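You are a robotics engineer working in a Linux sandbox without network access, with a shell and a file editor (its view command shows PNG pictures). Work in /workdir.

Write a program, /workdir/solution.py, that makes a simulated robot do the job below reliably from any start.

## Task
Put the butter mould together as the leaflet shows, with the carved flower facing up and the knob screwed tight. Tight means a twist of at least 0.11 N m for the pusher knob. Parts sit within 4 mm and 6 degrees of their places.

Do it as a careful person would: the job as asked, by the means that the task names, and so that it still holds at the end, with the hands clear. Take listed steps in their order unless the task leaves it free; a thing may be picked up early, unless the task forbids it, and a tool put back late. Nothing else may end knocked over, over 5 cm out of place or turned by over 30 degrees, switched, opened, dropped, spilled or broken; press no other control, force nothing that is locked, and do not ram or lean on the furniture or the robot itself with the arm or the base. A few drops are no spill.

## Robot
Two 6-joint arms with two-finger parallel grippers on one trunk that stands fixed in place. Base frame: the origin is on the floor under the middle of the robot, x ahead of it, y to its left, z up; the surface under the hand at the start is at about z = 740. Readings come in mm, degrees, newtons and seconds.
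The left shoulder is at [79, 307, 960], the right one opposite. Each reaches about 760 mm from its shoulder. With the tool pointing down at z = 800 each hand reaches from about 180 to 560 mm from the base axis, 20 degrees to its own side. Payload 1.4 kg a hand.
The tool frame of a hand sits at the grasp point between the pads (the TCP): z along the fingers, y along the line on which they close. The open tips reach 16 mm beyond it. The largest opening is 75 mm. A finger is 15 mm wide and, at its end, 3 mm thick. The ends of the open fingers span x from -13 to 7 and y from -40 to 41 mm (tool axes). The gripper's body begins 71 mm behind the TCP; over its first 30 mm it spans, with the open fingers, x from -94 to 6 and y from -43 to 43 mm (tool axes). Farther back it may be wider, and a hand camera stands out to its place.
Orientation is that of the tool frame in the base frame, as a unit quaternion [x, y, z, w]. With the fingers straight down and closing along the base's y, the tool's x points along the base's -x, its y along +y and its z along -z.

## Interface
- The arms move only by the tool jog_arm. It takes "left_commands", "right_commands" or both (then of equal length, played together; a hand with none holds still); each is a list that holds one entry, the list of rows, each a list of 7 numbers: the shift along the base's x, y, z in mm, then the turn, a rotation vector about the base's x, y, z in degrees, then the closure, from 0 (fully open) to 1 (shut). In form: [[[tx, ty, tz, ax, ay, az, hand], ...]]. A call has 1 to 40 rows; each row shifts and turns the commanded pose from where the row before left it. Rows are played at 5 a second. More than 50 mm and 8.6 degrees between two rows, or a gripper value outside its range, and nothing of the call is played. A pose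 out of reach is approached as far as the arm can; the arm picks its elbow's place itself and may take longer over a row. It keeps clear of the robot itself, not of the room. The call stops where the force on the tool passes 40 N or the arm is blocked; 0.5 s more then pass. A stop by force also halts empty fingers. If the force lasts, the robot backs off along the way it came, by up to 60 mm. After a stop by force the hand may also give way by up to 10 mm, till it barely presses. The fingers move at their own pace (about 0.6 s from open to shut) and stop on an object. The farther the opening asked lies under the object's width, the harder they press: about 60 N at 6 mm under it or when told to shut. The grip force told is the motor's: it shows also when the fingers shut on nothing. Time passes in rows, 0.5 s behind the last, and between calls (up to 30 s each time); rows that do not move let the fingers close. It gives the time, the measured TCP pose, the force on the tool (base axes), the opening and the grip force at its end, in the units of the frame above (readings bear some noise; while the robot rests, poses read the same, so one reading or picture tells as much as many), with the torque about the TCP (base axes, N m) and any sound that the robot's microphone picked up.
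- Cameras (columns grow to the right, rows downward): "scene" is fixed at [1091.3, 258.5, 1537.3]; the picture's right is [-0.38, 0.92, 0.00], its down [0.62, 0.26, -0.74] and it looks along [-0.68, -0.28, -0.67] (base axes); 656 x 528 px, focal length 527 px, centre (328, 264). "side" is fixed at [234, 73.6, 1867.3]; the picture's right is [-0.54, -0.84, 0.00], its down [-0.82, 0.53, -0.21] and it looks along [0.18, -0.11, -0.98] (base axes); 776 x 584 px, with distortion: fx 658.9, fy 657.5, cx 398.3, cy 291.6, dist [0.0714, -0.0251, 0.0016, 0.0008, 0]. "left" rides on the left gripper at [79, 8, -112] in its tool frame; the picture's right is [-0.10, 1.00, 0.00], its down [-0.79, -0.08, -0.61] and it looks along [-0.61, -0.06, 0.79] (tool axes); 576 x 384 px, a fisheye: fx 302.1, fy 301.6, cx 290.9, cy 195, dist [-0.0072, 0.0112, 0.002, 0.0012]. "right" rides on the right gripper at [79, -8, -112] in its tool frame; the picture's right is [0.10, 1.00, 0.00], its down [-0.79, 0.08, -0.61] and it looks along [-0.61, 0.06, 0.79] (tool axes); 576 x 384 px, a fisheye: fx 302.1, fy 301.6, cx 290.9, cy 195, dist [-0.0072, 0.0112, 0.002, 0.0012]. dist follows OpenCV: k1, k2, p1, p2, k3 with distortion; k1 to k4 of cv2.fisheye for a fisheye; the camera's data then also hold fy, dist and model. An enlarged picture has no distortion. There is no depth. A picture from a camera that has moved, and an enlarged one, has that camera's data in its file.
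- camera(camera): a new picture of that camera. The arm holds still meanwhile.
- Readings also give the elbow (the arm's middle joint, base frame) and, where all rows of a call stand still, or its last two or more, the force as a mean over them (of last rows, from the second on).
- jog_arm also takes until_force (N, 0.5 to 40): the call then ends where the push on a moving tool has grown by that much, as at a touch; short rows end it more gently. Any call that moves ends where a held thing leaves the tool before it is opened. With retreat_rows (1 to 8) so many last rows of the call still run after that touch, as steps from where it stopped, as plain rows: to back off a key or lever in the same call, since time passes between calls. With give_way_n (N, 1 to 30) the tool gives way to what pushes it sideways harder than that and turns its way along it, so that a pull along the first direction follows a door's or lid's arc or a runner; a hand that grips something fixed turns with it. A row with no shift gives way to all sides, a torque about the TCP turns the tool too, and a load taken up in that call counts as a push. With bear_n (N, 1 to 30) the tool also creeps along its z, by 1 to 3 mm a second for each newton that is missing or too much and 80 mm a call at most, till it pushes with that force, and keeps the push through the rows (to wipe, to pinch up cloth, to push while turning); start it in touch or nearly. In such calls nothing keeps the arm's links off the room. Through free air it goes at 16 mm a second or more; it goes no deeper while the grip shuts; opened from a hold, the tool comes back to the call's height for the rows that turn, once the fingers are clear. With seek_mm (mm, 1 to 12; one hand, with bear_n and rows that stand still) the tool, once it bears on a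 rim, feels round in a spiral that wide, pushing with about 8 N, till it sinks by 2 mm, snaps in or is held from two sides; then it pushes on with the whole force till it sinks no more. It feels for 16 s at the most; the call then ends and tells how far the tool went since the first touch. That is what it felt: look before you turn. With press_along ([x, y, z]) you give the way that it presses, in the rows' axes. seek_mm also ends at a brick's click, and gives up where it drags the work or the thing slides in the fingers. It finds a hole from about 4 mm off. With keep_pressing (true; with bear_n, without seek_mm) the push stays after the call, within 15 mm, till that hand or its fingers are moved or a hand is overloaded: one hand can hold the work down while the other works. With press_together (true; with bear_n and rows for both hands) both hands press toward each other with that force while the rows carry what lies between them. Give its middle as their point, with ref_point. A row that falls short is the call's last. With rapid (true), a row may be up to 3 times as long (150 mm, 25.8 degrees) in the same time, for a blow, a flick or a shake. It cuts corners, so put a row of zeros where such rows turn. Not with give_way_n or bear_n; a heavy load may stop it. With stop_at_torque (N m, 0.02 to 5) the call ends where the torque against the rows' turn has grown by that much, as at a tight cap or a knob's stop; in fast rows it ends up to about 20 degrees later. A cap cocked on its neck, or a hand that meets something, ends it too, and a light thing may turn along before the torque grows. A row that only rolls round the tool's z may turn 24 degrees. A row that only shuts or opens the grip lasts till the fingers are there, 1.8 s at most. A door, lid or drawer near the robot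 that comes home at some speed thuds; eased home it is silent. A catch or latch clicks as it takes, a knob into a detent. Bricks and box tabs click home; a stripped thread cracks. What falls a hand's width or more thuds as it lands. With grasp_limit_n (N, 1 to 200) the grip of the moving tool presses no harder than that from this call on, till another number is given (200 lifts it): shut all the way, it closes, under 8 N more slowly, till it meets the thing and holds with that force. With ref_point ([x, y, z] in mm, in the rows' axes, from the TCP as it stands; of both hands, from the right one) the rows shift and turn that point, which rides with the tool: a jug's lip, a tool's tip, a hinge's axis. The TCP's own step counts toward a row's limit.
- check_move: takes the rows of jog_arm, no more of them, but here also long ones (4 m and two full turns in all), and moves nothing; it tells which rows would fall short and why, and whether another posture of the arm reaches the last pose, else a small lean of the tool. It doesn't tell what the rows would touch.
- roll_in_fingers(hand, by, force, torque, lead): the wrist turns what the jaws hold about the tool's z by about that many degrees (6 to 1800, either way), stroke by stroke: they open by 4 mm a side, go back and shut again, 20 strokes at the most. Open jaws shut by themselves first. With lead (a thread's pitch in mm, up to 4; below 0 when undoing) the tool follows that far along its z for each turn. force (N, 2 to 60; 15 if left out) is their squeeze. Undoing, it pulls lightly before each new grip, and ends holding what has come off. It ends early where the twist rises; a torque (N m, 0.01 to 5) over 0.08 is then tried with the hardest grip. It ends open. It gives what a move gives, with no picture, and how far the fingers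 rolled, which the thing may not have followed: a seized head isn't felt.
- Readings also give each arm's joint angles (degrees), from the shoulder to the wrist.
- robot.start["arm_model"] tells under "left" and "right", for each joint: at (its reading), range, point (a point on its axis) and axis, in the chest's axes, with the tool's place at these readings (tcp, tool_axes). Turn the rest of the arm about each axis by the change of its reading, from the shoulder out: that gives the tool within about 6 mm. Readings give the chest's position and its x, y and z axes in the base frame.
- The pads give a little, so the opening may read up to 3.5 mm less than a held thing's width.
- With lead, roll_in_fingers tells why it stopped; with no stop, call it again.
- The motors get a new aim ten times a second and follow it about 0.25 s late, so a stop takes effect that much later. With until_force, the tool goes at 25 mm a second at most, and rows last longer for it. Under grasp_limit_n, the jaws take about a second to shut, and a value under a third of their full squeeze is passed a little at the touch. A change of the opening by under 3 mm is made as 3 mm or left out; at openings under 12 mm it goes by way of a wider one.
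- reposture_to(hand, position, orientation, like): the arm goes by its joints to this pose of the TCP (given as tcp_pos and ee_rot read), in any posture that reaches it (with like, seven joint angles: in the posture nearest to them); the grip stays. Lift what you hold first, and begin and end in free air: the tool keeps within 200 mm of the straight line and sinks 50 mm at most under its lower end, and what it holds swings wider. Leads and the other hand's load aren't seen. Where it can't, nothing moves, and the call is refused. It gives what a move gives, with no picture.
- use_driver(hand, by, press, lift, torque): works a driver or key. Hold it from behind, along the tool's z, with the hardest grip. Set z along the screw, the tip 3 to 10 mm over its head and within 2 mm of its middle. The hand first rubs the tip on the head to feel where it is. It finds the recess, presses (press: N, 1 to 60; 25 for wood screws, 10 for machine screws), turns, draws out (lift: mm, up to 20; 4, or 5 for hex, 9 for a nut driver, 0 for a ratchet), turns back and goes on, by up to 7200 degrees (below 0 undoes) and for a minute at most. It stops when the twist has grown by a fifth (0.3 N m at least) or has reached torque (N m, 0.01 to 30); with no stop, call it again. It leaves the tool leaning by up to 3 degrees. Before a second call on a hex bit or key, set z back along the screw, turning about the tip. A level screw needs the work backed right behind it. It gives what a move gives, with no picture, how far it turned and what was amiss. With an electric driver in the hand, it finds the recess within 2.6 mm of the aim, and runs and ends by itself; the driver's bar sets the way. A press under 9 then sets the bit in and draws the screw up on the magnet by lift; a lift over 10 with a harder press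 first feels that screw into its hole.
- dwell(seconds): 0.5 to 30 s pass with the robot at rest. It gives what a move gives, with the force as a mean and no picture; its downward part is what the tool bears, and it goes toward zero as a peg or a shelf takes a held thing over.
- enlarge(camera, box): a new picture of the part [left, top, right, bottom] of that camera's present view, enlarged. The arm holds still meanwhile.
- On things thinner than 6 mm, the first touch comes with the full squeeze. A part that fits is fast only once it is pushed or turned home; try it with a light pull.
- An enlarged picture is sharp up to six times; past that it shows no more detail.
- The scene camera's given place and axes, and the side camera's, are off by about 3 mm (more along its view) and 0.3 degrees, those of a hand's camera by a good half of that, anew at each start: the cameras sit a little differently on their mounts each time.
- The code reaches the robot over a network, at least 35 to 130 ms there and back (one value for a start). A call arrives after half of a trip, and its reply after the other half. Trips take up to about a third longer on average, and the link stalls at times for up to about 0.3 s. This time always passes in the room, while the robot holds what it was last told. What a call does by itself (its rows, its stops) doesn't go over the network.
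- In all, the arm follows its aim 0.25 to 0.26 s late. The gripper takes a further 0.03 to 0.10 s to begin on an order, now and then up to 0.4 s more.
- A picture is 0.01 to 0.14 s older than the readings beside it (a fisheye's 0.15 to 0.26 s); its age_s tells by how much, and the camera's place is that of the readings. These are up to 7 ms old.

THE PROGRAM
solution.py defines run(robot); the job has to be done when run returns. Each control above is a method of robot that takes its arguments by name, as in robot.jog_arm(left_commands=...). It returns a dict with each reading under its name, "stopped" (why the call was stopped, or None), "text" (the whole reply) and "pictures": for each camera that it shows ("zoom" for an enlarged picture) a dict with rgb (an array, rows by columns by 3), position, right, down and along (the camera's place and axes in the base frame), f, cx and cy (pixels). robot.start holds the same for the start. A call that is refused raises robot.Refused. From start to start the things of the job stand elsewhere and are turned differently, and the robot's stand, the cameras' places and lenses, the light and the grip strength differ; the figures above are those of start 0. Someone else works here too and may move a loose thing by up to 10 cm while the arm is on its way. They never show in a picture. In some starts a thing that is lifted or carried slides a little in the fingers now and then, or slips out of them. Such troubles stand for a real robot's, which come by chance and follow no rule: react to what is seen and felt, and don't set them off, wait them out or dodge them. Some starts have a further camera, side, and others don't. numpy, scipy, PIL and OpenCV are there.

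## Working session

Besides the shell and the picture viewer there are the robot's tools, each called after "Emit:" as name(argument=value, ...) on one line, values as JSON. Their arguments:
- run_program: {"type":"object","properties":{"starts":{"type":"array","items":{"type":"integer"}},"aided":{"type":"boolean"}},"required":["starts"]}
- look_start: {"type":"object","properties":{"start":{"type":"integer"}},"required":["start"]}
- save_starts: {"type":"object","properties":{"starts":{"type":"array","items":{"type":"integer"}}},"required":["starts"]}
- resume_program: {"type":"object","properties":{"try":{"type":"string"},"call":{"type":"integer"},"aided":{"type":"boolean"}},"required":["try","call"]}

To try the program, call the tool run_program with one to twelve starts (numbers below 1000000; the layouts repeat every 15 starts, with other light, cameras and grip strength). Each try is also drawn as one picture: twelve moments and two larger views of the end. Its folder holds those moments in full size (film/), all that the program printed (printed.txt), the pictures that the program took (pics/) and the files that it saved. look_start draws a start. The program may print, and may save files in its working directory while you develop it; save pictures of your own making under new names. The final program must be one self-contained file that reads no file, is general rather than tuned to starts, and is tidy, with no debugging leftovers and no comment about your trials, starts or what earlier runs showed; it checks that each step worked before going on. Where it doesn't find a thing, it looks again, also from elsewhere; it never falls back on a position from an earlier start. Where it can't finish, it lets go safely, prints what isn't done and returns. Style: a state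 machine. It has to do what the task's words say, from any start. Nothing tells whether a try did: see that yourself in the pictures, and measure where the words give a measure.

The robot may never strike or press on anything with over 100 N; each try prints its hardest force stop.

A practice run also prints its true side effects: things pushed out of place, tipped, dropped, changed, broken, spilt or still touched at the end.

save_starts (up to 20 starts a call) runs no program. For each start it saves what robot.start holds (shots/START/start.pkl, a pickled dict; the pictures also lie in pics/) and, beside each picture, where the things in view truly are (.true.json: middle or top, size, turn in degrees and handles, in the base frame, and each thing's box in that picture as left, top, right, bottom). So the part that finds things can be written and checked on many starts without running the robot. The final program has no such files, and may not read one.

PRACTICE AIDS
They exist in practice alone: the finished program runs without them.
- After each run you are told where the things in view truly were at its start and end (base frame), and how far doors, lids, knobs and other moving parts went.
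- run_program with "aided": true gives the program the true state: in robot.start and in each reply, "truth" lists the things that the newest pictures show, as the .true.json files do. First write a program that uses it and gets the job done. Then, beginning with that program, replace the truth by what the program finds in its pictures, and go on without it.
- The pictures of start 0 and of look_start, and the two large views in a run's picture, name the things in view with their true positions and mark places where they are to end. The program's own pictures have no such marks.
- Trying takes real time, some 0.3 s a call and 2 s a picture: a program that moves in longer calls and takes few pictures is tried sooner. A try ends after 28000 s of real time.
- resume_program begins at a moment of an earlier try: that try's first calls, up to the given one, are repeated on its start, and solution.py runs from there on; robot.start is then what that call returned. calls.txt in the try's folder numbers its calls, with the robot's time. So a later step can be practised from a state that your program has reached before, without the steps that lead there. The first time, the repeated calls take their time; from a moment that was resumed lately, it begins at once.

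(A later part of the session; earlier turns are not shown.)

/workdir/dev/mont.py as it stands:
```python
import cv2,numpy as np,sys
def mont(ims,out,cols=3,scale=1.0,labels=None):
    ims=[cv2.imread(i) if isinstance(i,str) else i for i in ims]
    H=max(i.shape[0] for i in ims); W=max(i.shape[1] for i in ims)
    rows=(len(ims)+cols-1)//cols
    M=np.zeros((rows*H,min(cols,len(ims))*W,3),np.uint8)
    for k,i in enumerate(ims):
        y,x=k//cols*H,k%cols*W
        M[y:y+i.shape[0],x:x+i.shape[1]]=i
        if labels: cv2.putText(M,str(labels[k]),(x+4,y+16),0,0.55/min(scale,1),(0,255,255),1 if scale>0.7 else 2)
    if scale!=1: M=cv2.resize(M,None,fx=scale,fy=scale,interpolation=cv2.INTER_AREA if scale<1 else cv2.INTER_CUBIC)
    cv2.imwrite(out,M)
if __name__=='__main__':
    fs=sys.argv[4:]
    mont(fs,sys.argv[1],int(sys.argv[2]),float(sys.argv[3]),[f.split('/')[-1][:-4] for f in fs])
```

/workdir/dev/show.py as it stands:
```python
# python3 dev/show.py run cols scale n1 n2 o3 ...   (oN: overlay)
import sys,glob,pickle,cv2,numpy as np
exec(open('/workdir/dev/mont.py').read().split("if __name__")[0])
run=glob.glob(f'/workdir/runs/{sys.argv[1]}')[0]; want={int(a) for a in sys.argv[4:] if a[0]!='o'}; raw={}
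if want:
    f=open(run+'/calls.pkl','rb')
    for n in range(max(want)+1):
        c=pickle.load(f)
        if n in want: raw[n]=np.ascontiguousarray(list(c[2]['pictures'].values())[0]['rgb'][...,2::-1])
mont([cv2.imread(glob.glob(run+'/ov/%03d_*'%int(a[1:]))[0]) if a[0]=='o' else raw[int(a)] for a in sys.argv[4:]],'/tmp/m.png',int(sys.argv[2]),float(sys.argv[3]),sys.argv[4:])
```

```bash
cd /workdir; cat runs/015_start10/log.txt | cut -c1-250 | grep -v "jog_arm r 4 rows \[0" | head -130
```

```text
   #315 jog_arm r 5 rows [-0.   0.2 -6.5 -0.3 -0.1  0.2]  t 494.0 p [352.5, -190.3, 876.2] F [-2.6, -1.5, 2.4] w 40.3 56.8  
    T  base [352.0, -179.0, 790.0] y90.0 t0 | sher [351.0, -179.0, 814.0] y-91.0 t0 | knob [352.0, -179.0, 866.0] y24.0 t0 | J5 -58.9 moment [0.21, -0.04, 0.05]
   #316 jog_arm r 26 rows [   1.9   12.5   -3.4   -9.1   -8.5 -179.4] {'bear_n': 4} t 499.8 p [353.7, -177.8, 871.5] F [3.2, -0.1, 5.6] w 40.3 56.9  
    T  base [352.0, -179.0, 790.0] y90.0 t0 | sher [351.0, -178.0, 814.0] y-91.0 t0 | knob [351.0, -178.0, 865.0] y-156.0 t0 | J5 108.1 moment [-0.08, 0.05, 0.03]
     @317 right knob   0.79 d [ 0.1  0.  -0.2 -0.1 -0.1  0. ] err[7.4 0.7 1.3] y-0 t0/0
     @317 right base b 0.69 d [ 0.1 -0.1  0.  -0.  -0.   0.1] err[6.6 0.8 1.8] y0 t0/0
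  misfit [8.  1.1 0.5] [   1.     0.5    8.     0.7    0.4 -179.8] true [1.  1.  8.5]
    T  base [352.0, -179.0, 790.0] y90.0 t0 | sher [351.0, -178.0, 814.0] y-91.0 t0 | knob [351.0, -178.0, 865.0] y-156.0 t0 | J5 108.1 moment [-0.08, 0.05, 0.03]
   #319 jog_arm r 31 rows [  2.7 -12.6   4.   11.5   8.8 231.8]  t 509.7 p [357.4, -191.0, 872.0] F [1.2, 1.1, -0.7] w 62.5 0.1  
     @320 right base b 0.70 d [ 0.1 -0.5 -0.   0.   0.  -0.2] err[6.7 0.3 1.8] y-0 t0/0
   knob [ -1.5  -1.7 106.1] pusher [-0.6 -0.4 38.9] in tool [-3.1  0.9 25.1]
    T  base [352.0, -179.0, 790.0] y90.0 t0 | sher [351.0, -178.0, 814.0] y-91.0 t0 | knob [351.0, -178.0, 865.0] y-156.0 t0 | J5 -111.0 moment [0.01, -0.02, 0.01]
   #321 jog_arm r 4 rows [-3.3  0.3  1.9 -0.2 -0.1 -0.3]  t 512.3 p [355.8, -189.9, 873.7] F [2.4, 1.1, -0.6] w 62.5 0.2  
   #322 jog_arm r 6 rows [0. 0. 0. 0. 0. 0.] {'grasp_limit_n': 12} t 515.5 p [355.3, -190.6, 874.3] F [3.5, 2.1, 0.0] w 41.2 13.6  
   #323 jog_arm r 40 rows [  -2.3   13.1   -2.   -11.9   -8.7 -227.4] {'bear_n': 5, 'stop_at_torque': 0.14} t 525.3 p [352.7, -177.7, 870.5] F [1.3, -1.4, 8.3] w 41.2 13.9  
    T  base [352.0, -179.0, 790.0] y90.0 t0 | sher [350.0, -178.0, 814.0] y-91.0 t0 | knob [350.0, -178.0, 864.0] y-23.0 t0 | J5 103.9 moment [-0.09, 0.01, 0.02]
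   #325 jog_arm r 30 rows [  2.7 -12.7   6.2  11.4   8.8 223.8]  t 533.5 p [354.3, -191.4, 874.1] F [2.3, 1.9, 0.2] w 62.3 0.1  
     @326 right base b 0.70 d [ 0.1 -0.  -0.  -0.  -0.  -0.1] err[6.8 0.2 1.8] y-0 t0/0
   knob [ -0.9  -1.8 105.3] pusher [-0.  -0.4 39. ] in tool [-0.9 -0.9 27.6]
    T  base [352.0, -179.0, 790.0] y90.0 t0 | sher [350.0, -178.0, 814.0] y-91.0 t0 | knob [350.0, -178.0, 864.0] y-23.0 t0 | J5 -106.3 moment [-0.02, 0.0, -0.04]
   #327 jog_arm r 4 rows [ 0.1  1.1 -0.9  0.4 -0.1 -0. ]  t 536.1 p [353.8, -190.6, 873.9] F [2.5, 1.6, 0.2] w 62.3 0.0  
   #328 jog_arm r 6 rows [0. 0. 0. 0. 0. 0.] {'grasp_limit_n': 12} t 539.5 p [354.6, -189.7, 873.9] F [-0.9, 0.3, -0.2] w 40.3 13.8  
   #329 jog_arm r 40 rows [  -2.    10.5   -2.4  -12.1   -8.6 -227.7] {'bear_n': 5, 'stop_at_torque': 0.14} t 549.3 p [353.2, -178.7, 869.0] F [2.1, -1.1, 8.2] w 40.1 12.8  
    T  base [352.0, -179.0, 790.0] y90.0 t0 | sher [351.0, -178.0, 814.0] y-91.0 t0 | knob [350.0, -178.0, 863.0] y108.0 t0 | J5 108.0 moment [-0.09, -0.02, 0.02]
   #331 jog_arm r 31 rows [  4.  -12.4   6.   11.9   9.4 231.8]  t 557.7 p [355.1, -191.9, 872.4] F [2.5, 1.6, -1.1] w 62.3 0.0  
     @332 right base b 0.71 d [-0.  -0.1 -0.   0.   0.  -0. ] err[6.8 0.2 1.8] y-0 t0/0
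   knob [ -1.   -1.7 104.5] pusher [-0.7 -1.  39. ] in tool [-1.8 -0.9 27. ]
    T  base [352.0, -179.0, 790.0] y90.0 t0 | sher [351.0, -178.0, 814.0] y-91.0 t0 | knob [351.0, -178.0, 863.0] y107.0 t0 | J5 -110.9 moment [-0.01, 0.02, -0.05]
   #333 jog_arm r 4 rows [-0.5  1.1 -0.3 -0.3  0.3 -0.3]  t 560.4 p [355.5, -189.9, 873.0] F [-1.9, -1.6, -0.1] w 62.3 0.0  
   #334 jog_arm r 6 rows [0. 0. 0. 0. 0. 0.] {'grasp_limit_n': 12} t 563.6 p [355.6, -190.4, 873.0] F [-0.7, -0.3, 0.2] w 41.0 12.5  
   #335 jog_arm r 40 rows [  -3.1   12.1   -2.   -11.8   -8.9 -227.5] {'bear_n': 5, 'stop_at_torque': 0.14} t 573.0 p [353.0, -177.9, 868.7] F [2.6, -0.2, 8.0] w 41.0 13.1  
    T  base [352.0, -179.0, 790.0] y90.0 t0 | sher [351.0, -178.0, 814.0] y-92.0 t0 | knob [351.0, -178.0, 863.0] y-121.0 t0 | J5 104.1 moment [-0.12, -0.01, 0.01]
   #337 jog_arm r 30 rows [  2.4 -13.1   5.2  11.3   9.  223.8]  t 581.3 p [354.1, -191.8, 870.8] F [2.3, 0.5, -0.7] w 62.1 0.2  
     @338 right base b 0.71 d [-0.  -0.1 -0.   0.   0.  -0.1] err[6.8 0.1 1.8] y-0 t0/0
   knob [ -1.   -1.3 103.9] pusher [-1.  -1.2 39.1] in tool [-0.8 -1.2 25.9]
    T  base [352.0, -179.0, 790.0] y90.0 t0 | sher [351.0, -178.0, 814.0] y-92.0 t0 | knob [351.0, -178.0, 863.0] y-121.0 t0 | J5 -106.4 moment [0.01, 0.0, -0.05]
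   #339 jog_arm r 4 rows [ 0.4  0.8  0.8 -0.3  0.2 -0.3]  t 583.9 p [355.0, -190.7, 871.6] F [-2.4, -1.6, -0.4] w 62.1 0.1  
   #340 jog_arm r 6 rows [0. 0. 0. 0. 0. 0.] {'grasp_limit_n': 12} t 587.1 p [355.3, -191.1, 871.4] F [0.5, -0.2, -0.4] w 40.3 12.9  
   #341 jog_arm r 40 rows [  -2.1   12.6   -1.2  -11.7   -9.  -227.5] {'bear_n': 5, 'stop_at_torque': 0.14} t 597.7 p [353.7, -178.3, 865.3] F [2.4, 0.1, 8.5] w 40.1 11.4  
    T  base [352.0, -179.0, 790.0] y90.0 t0 | sher [351.0, -179.0, 814.0] y-92.0 t0 | knob [351.0, -179.0, 862.0] y15.0 t0 | J5 108.5 moment [-0.03, 0.0, 0.04]
   #343 jog_arm r 31 rows [  3.6 -12.    8.4  11.8   9.  231.8]  t 606.2 p [355.4, -189.9, 871.8] F [2.1, 2.1, -0.3] w 62.3 0.1  
     @344 right base b 0.72 d [-0.1  0.1 -0.   0.  -0.   0.1] err[6.7 0.2 1.8] y-0 t0/0
   knob [ -0.5  -1.2 103. ] pusher [-0.3 -0.7 39.1] in tool [-0.4  0.9 28. ]
    T  base [352.0, -179.0, 790.0] y90.0 t0 | sher [351.0, -179.0, 814.0] y-92.0 t0 | knob [351.0, -179.0, 862.0] y15.0 t0 | J5 -110.1 moment [0.01, 0.01, -0.05]
   #345 jog_arm r 6 rows [0. 0. 0. 0. 0. 0.] {'grasp_limit_n': 12} t 610.5 p [355.7, -190.3, 871.9] F [0.0, -0.6, 0.9] w 40.9 13.0  
   #346 jog_arm r 40 rows [  -3.4   11.6   -2.7  -11.8   -8.8 -227.8] {'bear_n': 5, 'stop_at_torque': 0.14} t 620.8 p [353.8, -178.7, 867.3] F [2.6, -1.6, 9.4] w 40.9 13.4  
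    T  base [351.0, -179.0, 790.0] y90.0 t0 | sher [351.0, -179.0, 814.0] y-92.0 t0 | knob [351.0, -179.0, 861.0] y145.0 t0 | J5 104.1 moment [-0.07, 0.0, 0.03]
   #348 jog_arm r 30 rows [  2.4 -13.2   5.2  11.3   8.9 223.8]  t 629.0 p [354.1, -191.3, 869.1] F [1.2, 1.1, -0.8] w 61.7 0.1  
     @349 right base b 0.72 d [ 0.  0. -0.  0. -0. -0.] err[7.7 0.2 1.8] y-0 t0/0
   knob [ -0.6  -0.7 102.2] pusher [-0.5 -0.2 39.1] in tool [ 0.  -1.1 26. ]
    T  base [351.0, -179.0, 790.0] y90.0 t0 | sher [351.0, -179.0, 814.0] y-92.0 t0 | knob [351.0, -179.0, 861.0] y145.0 t0 | J5 -106.0 moment [0.03, -0.03, -0.02]
   #350 jog_arm r 6 rows [0. 0. 0. 0. 0. 0.] {'grasp_limit_n': 12} t 633.4 p [354.9, -191.1, 869.4] F [0.1, 0.9, -0.1] w 40.7 14.2  
   #351 jog_arm r 40 rows [  -1.7   12.3   -1.3  -11.9   -8.5 -227.8] {'bear_n': 5, 'stop_at_torque': 0.14} t 643.6 p [354.2, -179.5, 863.2] F [0.4, -1.4, 6.4] w 40.1 11.9  
    T  base [351.0, -179.0, 790.0] y90.0 t0 | sher [351.0, -180.0, 814.0] y-92.0 t0 | knob [351.0, -180.0, 860.0] y-76.0 t0 | J5 108.4 moment [-0.07, -0.03, 0.07]
   #353 jog_arm r 31 rows [  3.  -11.8   7.5  11.8   9.4 231.8]  t 652.0 p [354.6, -191.0, 867.9] F [-1.7, -1.2, -0.8] w 62.3 0.0  
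     @354 right base b 0.71 d [ 0.  -0.2 -0.   0.  -0.  -0. ] err[7.7 0.  1.8] y-0 t0/0
   knob [  0.   -0.6 101.4] pusher [ 0.6  0.2 39.1] in tool [ 0.8  0.1 26. ]
    T  base [351.0, -179.0, 790.0] y90.0 t0 | sher [351.0, -180.0, 814.0] y-92.0 t0 | knob [351.0, -180.0, 860.0] y-76.0 t0 | J5 -110.2 moment [0.0, 0.02, -0.01]
   #355 jog_arm r 6 rows [0. 0. 0. 0. 0. 0.] {'grasp_limit_n': 12} t 656.4 p [355.3, -191.0, 868.2] F [-0.2, 0.1, 0.5] w 40.9 14.1  
   #356 jog_arm r 40 rows [  -2.4   11.5   -0.8  -12.1   -8.4 -227.8] {'bear_n': 5, 'stop_at_torque': 0.14} t 667.0 p [353.6, -180.1, 863.7] F [2.0, -2.0, 5.5] w 40.9 13.3  
    T  base [351.0, -179.0, 790.0] y90.0 t0 | sher [351.0, -179.0, 814.0] y-92.0 t0 | knob [351.0, -179.0, 859.0] y55.0 t0 | J5 104.1 moment [0.0, -0.09, 0.06]
   #358 jog_arm r 30 rows [  3.9 -11.5   7.3  11.5   8.7 223.8]  t 675.2 p [355.9, -191.3, 868.5] F [2.2, 1.7, 0.1] w 61.7 0.0  
     @359 right base b 0.71 d [-0.  0. -0.  0. -0.  0.] err[7.7 0.1 1.8] y-0 t0/0
   knob [  0.   -0.7 100.5] pusher [ 0.7  0.3 39.2] in tool [-0.9  0.8 26.9]
    T  base [351.0, -179.0, 790.0] y90.0 t0 | sher [351.0, -179.0, 814.0] y-92.0 t0 | knob [351.0, -179.0, 860.0] y55.0 t0 | J5 -106.1 moment [-0.02, 0.05, -0.04]
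   #360 jog_arm r 6 rows [0. 0. 0. 0. 0. 0.] {'grasp_limit_n': 12} t 679.5 p [356.2, -191.1, 869.2] F [0.1, -0.5, -0.2] w 41.0 7.5  
   #361 jog_arm r 40 rows [  -3.1   11.6   -2.7  -12.    -8.2 -227.8] {'bear_n': 5, 'stop_at_torque': 0.14} t 692.1 p [354.3, -178.6, 861.1] F [2.1, -0.1, 7.1] w 40.1 13.1  
    T  base [351.0, -179.0, 790.0] y90.0 t0 | sher [351.0, -179.0, 814.0] y-93.0 t0 | knob [351.0, -179.0, 859.0] y-166.0 t0 | J5 108.8 moment [-0.11, -0.07, 0.02]
   #363 jog_arm r 31 rows [  2.4 -13.    7.9  11.8   9.2 231.8]  t 700.5 p [354.7, -192.7, 866.4] F [2.1, 1.5, 0.2] w 62.3 0.1  
     @364 right base b 0.71 d [ 0.1 -0.   0.  -0.  -0.  -0. ] err[7.7 0.  1.8] y-0 t0/0
   knob [-0.2 -0.6 99.8] pusher [ 0.5  0.7 39.2] in tool [-0.7 -1.7 25.7]
    T  base [351.0, -179.0, 790.0] y90.0 t0 | sher [351.0, -179.0, 814.0] y-93.0 t0 | knob [351.0, -179.0, 859.0] y-166.0 t0 | J5 -109.9 moment [0.03, -0.02, -0.02]
   #365 jog_arm r 4 rows [ 0.8  1.1  1.  -0.3  0.1 -0.3]  t 703.0 p [355.5, -191.2, 867.2] F [-1.5, 0.2, -1.6] w 62.3 0.1  
   #366 jog_arm r 6 rows [0. 0. 0. 0. 0. 0.] {'grasp_limit_n': 12} t 706.4 p [356.7, -192.1, 867.7] F [-2.2, -0.9, -0.2] w 41.0 13.3  
   #367 jog_arm r 40 rows [  -3.1   13.    -1.4  -11.8   -9.1 -227.5] {'bear_n': 5, 'stop_at_torque': 0.14} t 715.8 p [349.5, -181.5, 867.1] F [-3.1, -1.0, -0.3] w 41.0 13.9 stopped in row 29 (right hand): the torque grew by the amount asked; the com
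    T  base [351.0, -179.0, 790.0] y90.0 t0 | sher [351.0, -180.0, 814.0] y-92.0 t0 | knob [351.0, -180.0, 858.0] y28.0 t0 | J5 45.6 moment [0.02, 0.04, -0.02]
     @368 right base b 0.68 d [ 0.2  0.1 -0.  -0.   0.1 -0. ] err[8.  0.2 1.8] y-0 t0/0
   knob [  1.    0.4 100. ] pusher [ 1.5  0.5 39.2] in tool [-1.4 -0.2 25.1]
    T  base [351.0, -179.0, 790.0] y90.0 t0 | sher [351.0, -180.0, 814.0] y-92.0 t0 | knob [351.0, -180.0, 858.0] y28.0 t0 | J5 45.6 moment [0.02, 0.04, -0.02]
   #369 jog_arm r 17 rows [  2.1   1.3   1.2  -1.1   0.3 -22.5] {'bear_n': 8, 'stop_at_torque': 0.14} t 718.0 p [349.3, -181.6, 867.1] F [-5.2, -1.3, 0.0] w 41.0 13.7 stopped in row 3 (right hand): the torque grew by the amount asked; the commanded p
    T  base [351.0, -179.0, 790.0] y90.0 t0 | sher [351.0, -180.0, 814.0] y-92.0 t0 | knob [351.0, -180.0, 859.0] y27.0 t0 | J5 46.3 moment [0.04, 0.01, -0.02]
     @370 right base b 0.68 d [ 0.1 -0.3 -0.  -0.   0.  -0. ] err[ 8.1 -0.1  1.8] y-0 t0/0
   knob [  1.    0.3 100. ] pusher [ 1.4  0.6 39.2] in tool [-2.2 -0.2 24.9]
    T  base [351.0, -179.0, 790.0] y90.0 t0 | sher [351.0, -180.0, 814.0] y-92.0 t0 | knob [351.0, -180.0, 859.0] y27.0 t0 | J5 46.3 moment [0.04, 0.01, -0.02]
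   #372 jog_arm r 7 rows [-0.1 -0.  45.9 -0.  -0.   0. ]  t 722.5 p [350.6, -181.5, 912.1] F [-1.8, -0.3, -1.7] w 61.9 0.1  
     @373 right base b 0.67 d [ 0.1  0.  -0.  -0.   0.   0. ] err[ 8.1 -0.   1.8] y-0 t0/0
   knob [ 1.4  0.1 99.4] pusher [ 1.6  0.6 39.1] in tool [-1.1 -1.7 69.9]
    T  base [351.0, -179.0, 790.0] y90.0 t0 | sher [351.0, -180.0, 814.0] y-92.0 t0 | knob [351.0, -180.0, 858.0] y27.0 t0 | J5 46.2 moment [0.02, -0.02, -0.02]
```

```bash
cd /workdir && grep -E "#367|#369" runs/015_start10/log.txt | cut -c150-800; tail -5 runs/015_start10/calls.txt; cat runs/015_start10/printed.txt | tail; grep -n "moment" runs/015_start10/log.txt | wc -l
```

```text
 -1.0, -0.3] w 41.0 13.9 stopped in row 29 (right hand): the torque grew by the amount asked; the commanded pose is now the measured one stopped in row 29 (right hand): the torque grew by the amount asked; the commanded pose is now the measured one
 0.0] w 41.0 13.7 stopped in row 3 (right hand): the torque grew by the amount asked; the commanded pose is now the measured one stopped in row 3 (right hand): the torque grew by the amount asked; the commanded pose is now the measured one
369 718.0 s jog_arm
370 718.1 s enlarge
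371 720.6 s jog_arm
372 722.5 s jog_arm
373 722.7 s enlarge
25
```

View /workdir/runs/015_start10/film.png

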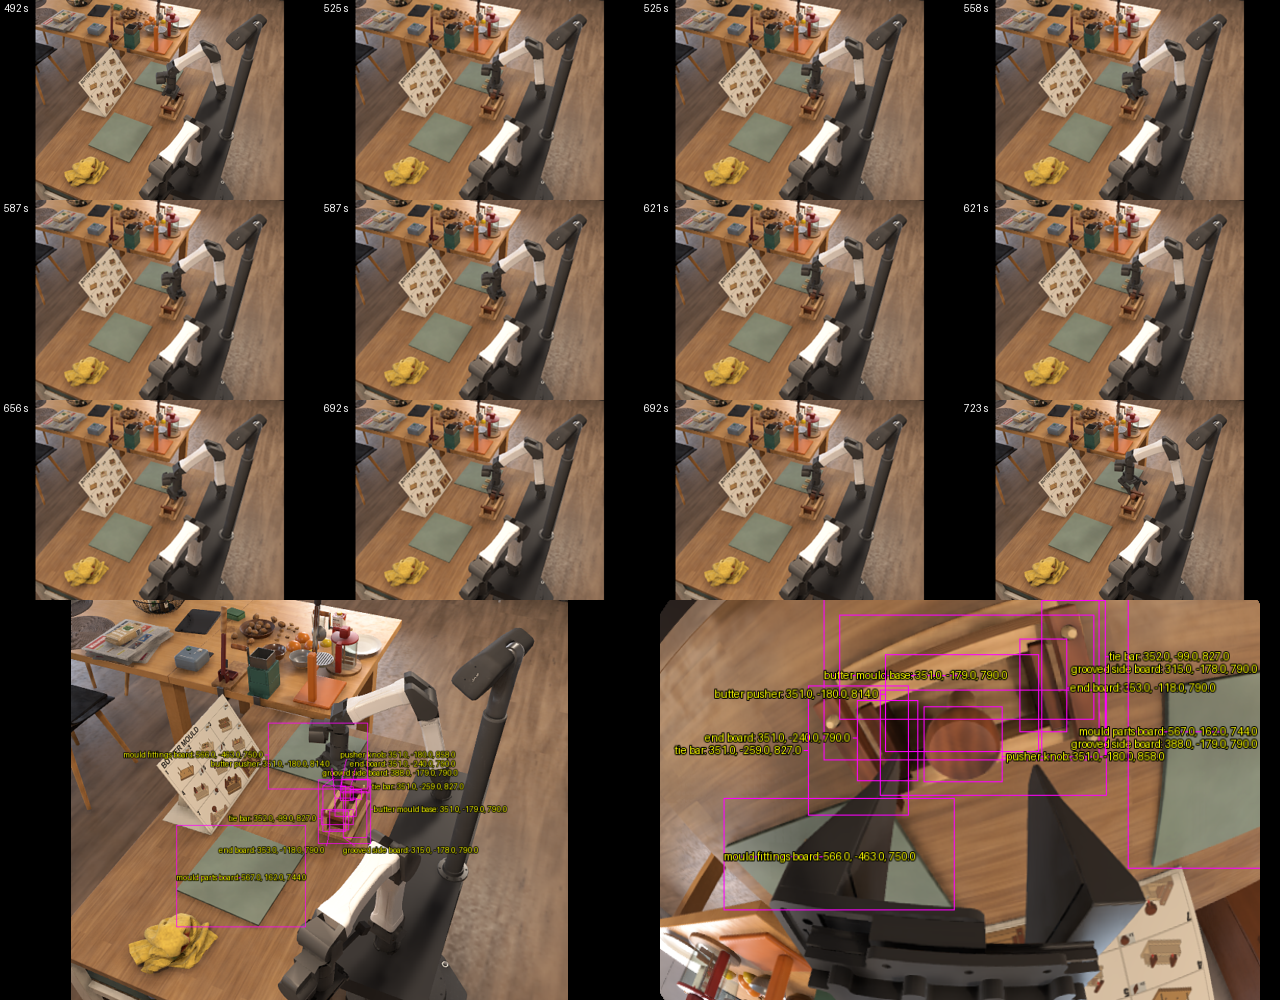

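```bash
cd /workdir && awk '/== approach fitted=3/{f=1} /== approach fitted=5/{f=0} f' runs/012_start10/log.txt | cut -c1-150 | grep -v "base b" | head -150
```

```text
== approach fitted=3 n=96 real=365 ('end board', 'right', 'yaw180 tilt-20 sh0 z53 skew0', 'seat', array([-61.5,   0. ,  90. ]))
   #97 jog_arm l 30 rows [-260.5  695.7  142.8    7.6   39.8  159.1]  t 186.2 p [128.9, 519.5, 998.0] F [1.0, 2.4, 0.6] w 23.6 0.2  
   #98 jog_arm r 14 rows [ 337.8   81.8 -124.7  -11.8  -15.5   69.2]  t 189.6 p [462.9, -427.8, 879.3] F [-3.2, 1.1, 0.7] w 30.1 0.0  
     @99 right end bo 0.77 d [ 4.7  1.2 -0.  -0.   0.   0.4] err[ 3.7 -0.4 -0. ] y-1 t0/0
== grasp fitted=3 n=99 real=387 
   #100 jog_arm r 6 rows [  4.4   4.8 -47.9   0.1  -0.1   0.3]  t 191.9 p [470.4, -425.2, 832.1] F [0.4, -1.0, 1.6] w 30.1 0.1  
     @101 right end bo 0.82 d [ 0.3  0.1 -0.   0.   0.   0. ] err[ 4.  -0.3 -0. ] y-1 t0/0
   #102 jog_arm r 6 rows [ -2.1   1.7 -32.4  -0.3   0.5   0.2]  t 194.2 p [467.0, -422.5, 798.9] F [-1.2, 0.3, 1.7] w 30.1 0.0  
     @103 right end bo 0.85 d [-0.2 -0.   0.  -0.   0.   0. ] err[ 3.9 -0.3 -0. ] y-1 t0/0
   #104 jog_arm r 4 rows [0. 0. 0. 0. 0. 0.]  t 196.1 p [466.9, -422.7, 798.9] F [-0.4, -0.5, 0.9] w 11.2 56.6  
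== lift fitted=3 n=104 real=401 
   #105 jog_arm r 5 rows [ 0.6 -0.2 26.8 -0.  -0.1 -0. ]  t 197.7 p [467.2, -422.5, 823.6] F [0.0, 1.0, -4.0] w 11.2 57.3  
     @106 right end bo 0.87 d [-1.1  0.   1.   0.4 -0.5 -0.2] err[ 6.7  0.1 -0.2] y-0 t0/1
== carry fitted=3 n=106 real=408 
   #107 jog_arm r 19 rows [-127.5  295.9   91.6   -2.2   -0.1    1.9]  t 202.6 p [341.4, -125.9, 917.2] F [2.6, 2.0, -0.7] w 11.0 57.0  
     @108 right end bo 0.79 d [-0.1  0.   0.2 -0.   0.  -0.2] err[7.9 2.  2. ] y0 t1/1
     @109 scene end bo 0.63 d [ 1.4 -0.4 -1.1  1.2  0.5  1.3] err[ 3.2 -0.4  0.1] y-1 t1/1
== align fitted=3 n=109 real=425 
  misfit [106.7   4.4   1.1] [ -3.4  -2.5 106.7  -0.5   1.   -0.6] true [ -4.   -2.6 106.5]
   #110 jog_arm r 6 rows [  1.7   1.9 -44.1   0.5  -0.6   1.1]  t 206.1 p [342.5, -125.7, 874.5] F [-0.5, -0.1, 0.4] w 11.0 57.2  
     @111 right end bo 0.70 d [-1.5  0.3  2.5 -1.5 -0.5 -0.6] err[ 4.5 -1.2 -1.6] y-0 t1/1
     @112 scene end bo 0.60 d [ 1.4 -0.4 -1.5  0.9  0.8  1.6] err[ 2.9 -1.1  0.3] y-2 t1/1
  misfit [64.4  3.2  0.8] [-1.5 -2.4 64.4  0.4  0.6 -0.8] true [-2.  -2.5 64.5]
   #113 jog_arm r 6 rows [ 1.4  2.  -0.4 -0.7 -0.7  0.8]  t 209.3 p [343.5, -123.3, 873.8] F [-0.1, -0.3, 1.4] w 11.0 56.9  
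     @114 right end bo 0.65 d [-1.3  0.6  0.8 -1.  -1.1 -2.2] err[ 4.1 -0.9 -0.4] y-0 t1/1
  misfit [63.9  2.4  1.5] [ 1.3  0.9 63.9  0.7 -1.3  2.3] true [-1.1  0.5 64.5]
   #115 jog_arm r 6 rows [ 0.1 -0.1  0.6 -0.6  1.2 -2.7]  t 211.9 p [344.1, -124.2, 875.2] F [-0.7, 0.0, 1.0] w 11.0 57.0  
     @116 right end bo 0.73 d [ 0.1  0.1  0.3 -0.1  0.2 -0.1] err[ 5.  -2.3 -0.6] y-0 t0/1
  misfit [64.2  0.5  0.2] [ 0.2  0.3 64.2 -0.2  0.2  0.4] true [-2.1  0.5 65.5]
== insert fitted=3 n=116 real=450 
   #117 jog_arm r 5 rows [ -0.4  -0.5 -12.3   0.2  -0.2  -0.4]  t 214.2 p [345.4, -124.4, 866.8] F [-1.0, 0.0, 15.1] w 11.0 56.9  
     @118 right end bo 0.65 d [-3.1  0.2 -8.1 -0.7 -4.4  0.4] err[ 2.9 -0.7  6.6] y-0 t5/4
  misfit [65.7  3.1  5.2] [ 3.   0.  65.7  0.7 -5.2  0.2] true [-1.1 -0.5 58.5]
== align fitted=3 n=118 real=457 
  misfit [65.7  3.1  5.2] [ 3.   0.  65.7  0.7 -5.2  0.2] true [-1.1 -0.5 58.5]
   #119 jog_arm r 8 rows [ 1.9  1.3  3.5 -0.6  4.8  0.4]  t 217.2 p [345.5, -123.4, 867.2] F [1.4, 1.2, 6.3] w 11.0 56.6  
     @120 right end bo 0.70 d [-0.1  0.   0.2 -0.   0.1  0.1] err[ 4.2 -1.1  9.5] y0 t0/9
     @121 scene end bo 0.59 d [ 6.8 -0.4  5.6  0.9  9.1  1.3] err[ 4.1 -1.7  0.7] y-2 t9/9
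  misfit [56.   6.9  9. ] [-6.3 -0.6 56.  -0.6  9.  -2. ] true [-3.1  0.5 55.5]
   #122 jog_arm r 7 rows [-1.5 -0.8  6.2  0.1 -9.1  2.3]  t 220.9 p [343.5, -123.6, 872.2] F [-0.8, -1.1, 2.5] w 11.0 56.6  
     @123 right end bo 0.70 d [ 0.4 -0.2 -2.5 -0.4  0.2 -1.8] err[ 2.9 -1.1  1.9] y0 t1/1
  misfit [65.9  2.3  0.9] [-1.9 -0.4 65.9 -0.1  0.9  1.6] true [-2.1  0.5 63.5]
   #124 jog_arm r 6 rows [ 1.3  0.7 -2.   0.1 -1.  -1.9]  t 223.4 p [344.2, -122.9, 870.4] F [-0.8, -0.2, 1.1] w 11.0 57.2  
     @125 right end bo 0.75 d [ 0.1 -0.  -0.1  0.   0.  -0.1] err[ 3.  -0.8  2.3] y0 t0/0
  misfit [64.1  1.2  0.3] [-1.1 -0.2 64.1 -0.3  0.2  0.5] true [-1.1  0.5 62.5]
   #126 jog_arm r 6 rows [ 1.2 -0.3 -0.2  0.3 -0.2 -0.6]  t 226.0 p [345.5, -122.9, 869.6] F [-0.2, -0.2, 2.2] w 11.0 56.9  
     @127 right end bo 0.78 d [-1.3  0.4  4.  -0.4 -1.1  0.5] err[ 5.4 -2.1 -0.8] y0 t1/0
     @128 scene end bo 0.59 d [ 1.6 -0.6 -1.   1.7  1.2  0.7] err[ 4.1 -1.8 -0.5] y-1 t1/0
  misfit [60.9  1.5  0.9] [ 1.1  0.3 60.9 -0.9 -0.1 -1.7] true [-0.1  1.5 61.5]
   #129 jog_arm r 6 rows [-1.6 -0.7  2.9  1.   0.3  2.1]  t 229.3 p [345.0, -123.9, 872.1] F [-0.6, 0.7, 1.8] w 11.0 57.3  
     @130 right end bo 0.68 d [-0.6  0.7 -0.  -1.7  1.  -1. ] err[ 4.8 -2.2 -0.2] y0 t1/1
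  misfit [64.1  2.8  1.2] [ 0.8  1.9 64.1  1.   0.8  1.7] true [-0.1  1.5 64.5]
   #131 jog_arm r 6 rows [-1.1 -1.  -0.  -1.2 -1.  -1.9]  t 231.9 p [342.9, -124.8, 872.6] F [0.7, -0.1, 2.2] w 11.0 57.5  
     @132 right end bo 0.76 d [ 0.  -0.1  0.1  0.1  0.   0. ] err[ 4.5 -0.5  0.5] y1 t0/1
  misfit [64.5  1.2  0.4] [-0.4 -1.2 64.5  0.3  0.3 -0. ] true [-2.1 -0.5 64.5]
   #133 jog_arm r 6 rows [ 0.2  1.4 -0.5 -0.3 -0.3  0.1]  t 234.4 p [342.0, -124.0, 871.1] F [1.4, 0.4, 0.7] w 11.0 57.0  
== insert fitted=3 n=133 real=497 
   #134 jog_arm r 5 rows [  0.8   0.5 -11.1   0.1   0.3   0.5]  t 236.0 p [343.5, -123.7, 859.9] F [-1.6, -0.9, 0.6] w 11.0 57.0  
     @135 right end bo 0.78 d [-0.5  0.  -0.5  0.1 -0.5 -0.2] err[ 5.7 -1.4  0.4] y-0 t1/1
  misfit [52.5  0.6  0.7] [ 0.3 -0.4 52.5 -0.6 -0.4  0.3] true [-2.1  0.5 52.5]
   #136 jog_arm r 9 rows [ -0.2  -0.2 -30.5   0.6   0.4  -0.3]  t 239.2 p [343.8, -123.8, 830.5] F [-0.2, 0.2, 0.9] w 11.0 57.4  
     @137 right end bo 0.71 d [ 3.9  0.2 -3.  -0.4  1.1  0.1] err[ 0.7 -1.4  2.1] y1 t1/1
  misfit [24.3  4.3  0.9] [-4.3  0.1 24.3 -0.2  0.9  0.2] true [-1.1  0.5 22.5]
   #138 jog_arm r 8 rows [  3.8  -1.1 -26.   -0.1  -1.   -0.2]  t 242.2 p [346.0, -125.0, 807.1] F [-2.3, -0.1, 13.5] w 11.0 56.7  
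     @139 right end bo 0.80 d [ 0.3 -0.1 -0.4  0.1 -0.5  0.1] err[ 0.4 -1.6  1.3] y0 t0/0
  misfit [1.6 2.9 0.2] [-2.9 -0.   1.6  0.2  0.2  0.2] true [ 0.9 -0.5  0.5]
== release fitted=3 n=139 real=518 
   #140 jog_arm r 4 rows [0. 0. 0. 0. 0. 0.]  t 244.6 p [348.0, -123.5, 804.5] F [-0.2, -0.5, 1.9] w 19.1 0.0  
   #141 jog_arm r 7 rows [ 0.4  0.3 47.1  0.1 -0.1  0. ]  t 246.6 p [347.8, -122.6, 849.3] F [0.7, -0.4, -1.3] w 19.1 0.1  
== choose fitted=4 n=142 real=527 
== approach fitted=4 n=142 real=528 ('end board', 'right', 'yaw180 tilt-20 sh0 z53 skew0', 'seat', array([61.5,  0. , 90. ]))
   #143 jog_arm r 12 rows [ 122.1 -232.9   27.3    2.9    6.8   -2.7]  t 251.3 p [472.1, -356.9, 877.7] F [-4.6, 0.9, -0.6] w 30.1 0.1  
     @144 right end bo 0.86 d [ 0.2 -0.2 -0.1  0.   0.   1.3] err[ 4.6  0.8 -0.5] y0 t0/0
== grasp fitted=4 n=144 real=534 
   #145 jog_arm r 6 rows [ -1.3   0.5 -47.    0.2   0.6   1.9]  t 253.6 p [469.2, -356.1, 831.8] F [-0.2, 0.5, 1.6] w 30.1 0.1  
     @146 right end bo 0.83 d [ 0.1 -0.1  0.  -0.   0.  -0. ] err[ 4.7  0.7 -0.5] y0 t0/0
   #147 jog_arm r 6 rows [  1.7  -1.  -32.7  -0.3  -0.2  -0.5]  t 255.7 p [471.0, -356.5, 799.2] F [-0.9, -0.7, 1.6] w 30.1 0.0  
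     @148 right end bo 0.85 d [-0.1 -0.1  0.  -0.  -0.  -0. ] err[ 4.6  0.7 -0.5] y0 t0/0
   #149 jog_arm r 4 rows [0. 0. 0. 0. 0. 0.]  t 257.6 p [471.6, -357.2, 798.7] F [1.0, 0.0, 2.2] w 11.2 56.6  
== lift fitted=4 n=149 real=547 
   #150 jog_arm r 5 rows [ 0.5 -0.1 27.1 -0.  -0.1  0. ]  t 259.3 p [472.1, -356.4, 821.6] F [0.9, -0.4, -1.6] w 11.0 56.9  
     @151 right end bo 0.87 d [-0.4  0.   0.3  0.3 -0.2 -0.1] err[ 6.3  1.3 -0.5] y0 t0/0
== carry fitted=4 n=151 real=554 
   #152 jog_arm r 13 rows [-130.1  113.3   95.8   -0.8    0.1    1.7]  t 263.0 p [343.6, -243.6, 919.4] F [3.2, -0.6, 0.9] w 11.0 57.3  
     @153 right end bo 0.79 d [-0.2 -0.   0.2  0.  -0.  -0. ] err[ 6.4  0.6 -1. ] y-0 t0/0
     @154 scene end bo 0.68 d [ 0.9 -0.4 -1.6  1.2  0.4  1.8] err[ 4.8 -1.1  0.1] y-2 t1/0
== align fitted=4 n=154 real=568 
  misfit [109.1   2.9   0.6] [ -0.   -2.1 109.1  -0.5   0.2  -1.8] true [  0.1  -1.5 109.5]
   #155 jog_arm r 6 rows [ -0.7   1.5 -46.3   0.7   0.1   2.1]  t 266.6 p [340.7, -243.8, 875.4] F [-0.8, 1.1, 1.4] w 11.0 57.1  
     @156 right end bo 0.75 d [-1.5  0.6  2.3 -1.5 -0.3 -1.8] err[ 5.4 -0.5 -0.7] y0 t1/1
     @157 scene end bo 0.56 d [ 1.4 -0.5 -1.6  1.1  0.3  1.1] err[ 3.8 -0.7  0.6] y-1 t0/1
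  misfit [65.3  2.9  0.2] [-2.5 -1.3 65.3 -0.2  0.1  0.5] true [-1.9 -0.5 65.5]
   #158 jog_arm r 6 rows [ 2.5  0.9 -1.4  0.  -0.2 -0.9]  t 269.9 p [344.1, -242.2, 873.6] F [1.0, -0.5, 1.4] w 11.0 56.8  
     @159 right end bo 0.76 d [-1.4  0.6  1.8 -1.2 -0.5 -1.1] err[ 5.6  0.9 -0.9] y0 t1/1
  misfit [62.4  3.3  0.9] [ 3.   0.7 62.4  0.7 -0.6  1.6] true [ 1.1  0.5 64.5]
   #160 jog_arm r 6 rows [-2.4 -0.   1.8 -0.8  0.6 -1.6]  t 272.5 p [341.0, -241.9, 875.8] F [0.1, 0.0, 1.4] w 11.0 57.3  
     @161 right end bo 0.82 d [ 0.1  0.  -0.  -0.   0.  -0.1] err[5.2 0.7 0.1] y-0 t0/1
  misfit [64.3  1.6  0.3] [-1.   1.1 64.3  0.3  0.1  0.4] true [-1.9  0.5 65.5]
   #162 jog_arm r 6 rows [ 0.9 -0.8 -0.3 -0.4 -0.1 -0.4]  t 275.0 p [342.2, -242.0, 876.0] F [-0.4, 0.0, 1.9] w 11.0 57.0  
     @163 right end bo 0.80 d [ 0.  0. -0. -0. -0. -0.] err[ 5.2  0.7 -0.8] y1 t0/1
     @164 scene end bo 0.59 d [ 1.6 -0.5 -1.3  1.   0.7  1.6] err[ 3.5 -0.2  0.8] y-1 t1/1
  misfit [65.4  2.4  1. ] [-1.9 -0.4 65.4 -0.6  0.7 -2. ] true [-0.9  0.5 65.5]
   #165 jog_arm r 6 rows [ 1.   0.  -1.7  0.9 -0.6  2.3]  t 278.3 p [342.4, -242.5, 873.4] F [-0.7, 0.6, 1.6] w 11.0 57.1  
     @166 right end bo 0.72 d [-1.4  0.3  1.4 -0.9 -0.7 -1.4] err[ 5.3  0.2 -0.1] y-0 t1/0
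  misfit [62.3  1.9  0.6] [ 0.9  0.8 62.3  0.2 -0.6  1.6] true [-0.9  0.5 63.5]
   #167 jog_arm r 6 rows [-0.2 -0.7  1.9 -0.5  0.5 -2. ]  t 280.8 p [341.9, -243.0, 874.8] F [-0.8, -0.2, 1.0] w 11.0 57.1  
     @168 right end bo 0.80 d [-0.   0.1  0.  -0.1 -0.  -0.1] err[4.6 1.3 0.1] y-0 t0/1
  misfit [63.3  0.5  0.3] [-0.4 -0.2 63.3 -0.   0.3  0.1] true [-0.9 -0.5 64.5]
== insert fitted=4 n=168 real=606 
   #169 jog_arm r 5 rows [  0.1   0.2 -11.4  -0.   -0.2  -0.1]  t 283.1 p [344.4, -243.6, 867.3] F [-0.2, 0.9, 11.6] w 11.0 57.2  
     @170 right end bo 0.73 d [ 3.   0.2 -1.3 -0.2  3.4 -0.2] err[ 4.9  0.5 -1. ] y-0 t3/3
  misfit [57.2  0.4  2.8] [-0.3  0.  57.2  0.2  2.8  0.3] true [ 0.1 -0.5 58.5]
== align fitted=4 n=170 real=612 
  misfit [57.2  0.4  2.8] [-0.3  0.  57.2  0.2  2.8  0.3] true [ 0.1 -0.5 58.5]
   #171 jog_arm r 6 rows [ 0.2 -0.7 10.1 -0.3 -3.2 -0.3]  t 285.6 p [342.9, -243.5, 874.5] F [0.1, 0.2, 1.1] w 11.0 56.6  
     @172 right end bo 0.80 d [ 0.   0.   0.2 -0.   0.1  0. ] err[5.8 0.9 0.5] y0 t0/1
     @173 scene end bo 0.60 d [ 1.2 -0.6 -0.4  1.2  0.5  1.1] err[ 4.6 -0.7 -0.1] y-1 t1/1
  misfit [65.4  2.4  0.8] [-1.1 -1.2 65.4 -0.4  0.7 -1.9] true [-0.9 -0.5 65.5]
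   #174 jog_arm r 6 rows [ 0.3  1.  -1.6  0.6 -0.6  2.3]  t 288.9 p [341.8, -243.3, 872.7] F [0.0, 0.1, 1.7] w 11.0 56.7  
     @175 right end bo 0.62 d [ 2.8 -0.5 -8.3 -0.8  4.9 -1.1] err[-0.1  0.1  6.9] y-0 t5/0
  misfit [70.6  7.6  5. ] [-7.3 -1.8 70.6 -0.3  4.9  1.4] true [-0.9 -0.5 64.5]
   #176 jog_arm r 6 rows [ 3.7  1.2 -7.5 -0.  -5.1 -1.7]  t 291.5 p [346.0, -242.1, 865.4] F [-0.3, -0.9, 1.5] w 11.0 57.1  
     @177 right end bo 0.63 d [-0.1  0.2  0.1 -0.2 -0.2 -0.4] err[0.3 0.6 6. ] y-0 t1/5
  misfit [64.8  0.7  0.6] [ 0.5  0.3 64.8  0.4 -0.4  0.5] true [ 4.1  0.6 59.5]
== insert fitted=4 n=177 real=636 
   #178 jog_arm r 5 rows [ -0.2  -0.1 -12.8  -0.5   0.4  -0.5]  t 293.8 p [343.3, -243.0, 856.4] F [-12.0, -2.5, 26.6] w 11.0 57.1  
     @179 right end bo 0.66 d [-0.1 -0.   0.5 -0.  -0.3 -0.3] err[-2.6 -0.5  0.9] y0 t1/10
  misfit [58.6  1.2  0.6] [-1.2 -0.  58.6 -0.5 -0.3  0.8] true [ 3.   0.5 55.5]
== align fitted=4 n=179 real=642 
  misfit [58.6  1.2  0.6] [-1.2 -0.  58.6 -0.5 -0.3  0.8] true [ 3.   0.5 55.5]
   #180 jog_arm r 6 rows [-1.2 -0.7  9.3  0.2  1.1 -0.3]  t 296.4 p [344.6, -243.2, 861.4] F [-1.4, 0.1, 4.1] w 11.0 57.1  
     @181 right end bo 0.67 d [-0.6  0.1  0.5  0.  -0.2 -0. ] err[-0.5  0.4  7.6] y1 t0/9
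     @182 scene end bo 0.58 d [-5.4 -0.6 10.4  0.6 -9.1  0.4] err[ 4.4 -1.1 -1.7] y0 t9/9
  misfit [54.8  8.5  8.8] [ 8.  -1.7 54.8 -1.1 -8.7 -0.7] true [ 3.  -0.5 56.5]
   #183 jog_arm r 7 rows [-0.9  0.9 12.4  1.2  8.7  0.9]  t 300.0 p [343.8, -241.6, 873.8] F [0.1, 1.2, 0.7] w 11.0 56.4  
     @184 right end bo 0.69 d [-1.1  1.2  0.1 -0.8 -0.4  0.5] err[5.2 1.  1.7] y-1 t1/1
  misfit [63.3  2.5  0.9] [ 0.8  2.1 63.3  0.9 -0.2 -0.5] true [-1.   1.5 64.5]
   #185 jog_arm r 6 rows [-0.6 -1.8  0.8 -1.1  0.2  0.6]  t 302.5 p [343.7, -243.1, 875.3] F [0.1, -1.0, 1.3] w 11.0 56.7  
     @186 right end bo 0.81 d [-0.   0.2  0.1 -0.2 -0.  -0.2] err[5.4 0.8 0.2] y0 t0/1
  misfit [64.8  1.1  0.5] [ 1.   0.4 64.8  0.4 -0.2  0.4] true [-1.   0.5 66.5]
   #187 jog_arm r 6 rows [-0.8  0.3 -0.7 -0.4  0.2 -0.7]  t 305.0 p [342.7, -243.3, 874.7] F [0.5, 0.4, 1.2] w 11.0 57.6  
     @188 right end bo 0.81 d [-0.   0.  -0.  -0.1 -0.  -0. ] err[5.5 1.5 0.7] y-0 t0/0
     @189 scene end bo 0.57 d [ 0.3 -0.4 -0.2  0.4  0.2  0.5] err[5.  0.3 0.6] y-1 t0/0
  misfit [64.6  1.8  0. ] [-1.3 -1.  64.6 -0.  -0.  -0.6] true [-2.  -0.5 65.5]
   #190 jog_arm r 6 rows [ 1.1  1.4 -0.6  0.2  0.1  1. ]  t 308.3 p [343.7, -241.3, 872.8] F [0.5, -0.2, 2.3] w 11.0 56.8  
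     @191 right end bo 0.76 d [-0.8  0.5  0.8 -0.3 -0.2 -0.5] err[5.  2.5 0.6] y0 t0/1
  misfit [62.1  0.9  0.4] [ 0.2  0.7 62.1  0.   0.4  0.3] true [-1.   0.5 63.5]
== insert fitted=4 n=191 real=681 
   #192 jog_arm r 5 rows [ -0.5  -1.1 -10.3  -0.2  -0.5  -0.7]  t 310.6 p [343.3, -242.4, 863.3] F [-1.4, -0.9, -0.2] w 11.0 56.8  
     @193 right end bo 0.79 d [ 0.2  0.  -0.  -0.1  0.1 -0.1] err[4.8 0.6 0.5] y-0 t0/0
```

```bash
cd /workdir && python3 dev/show.py 012_start10 3 0.9 111 o111 o112 116 o116 112 175 o175 o182 && python3 -c "
import cv2; print(cv2.imread('/tmp/m.png').shape)"
```

```text
(1555, 1771, 3)
```

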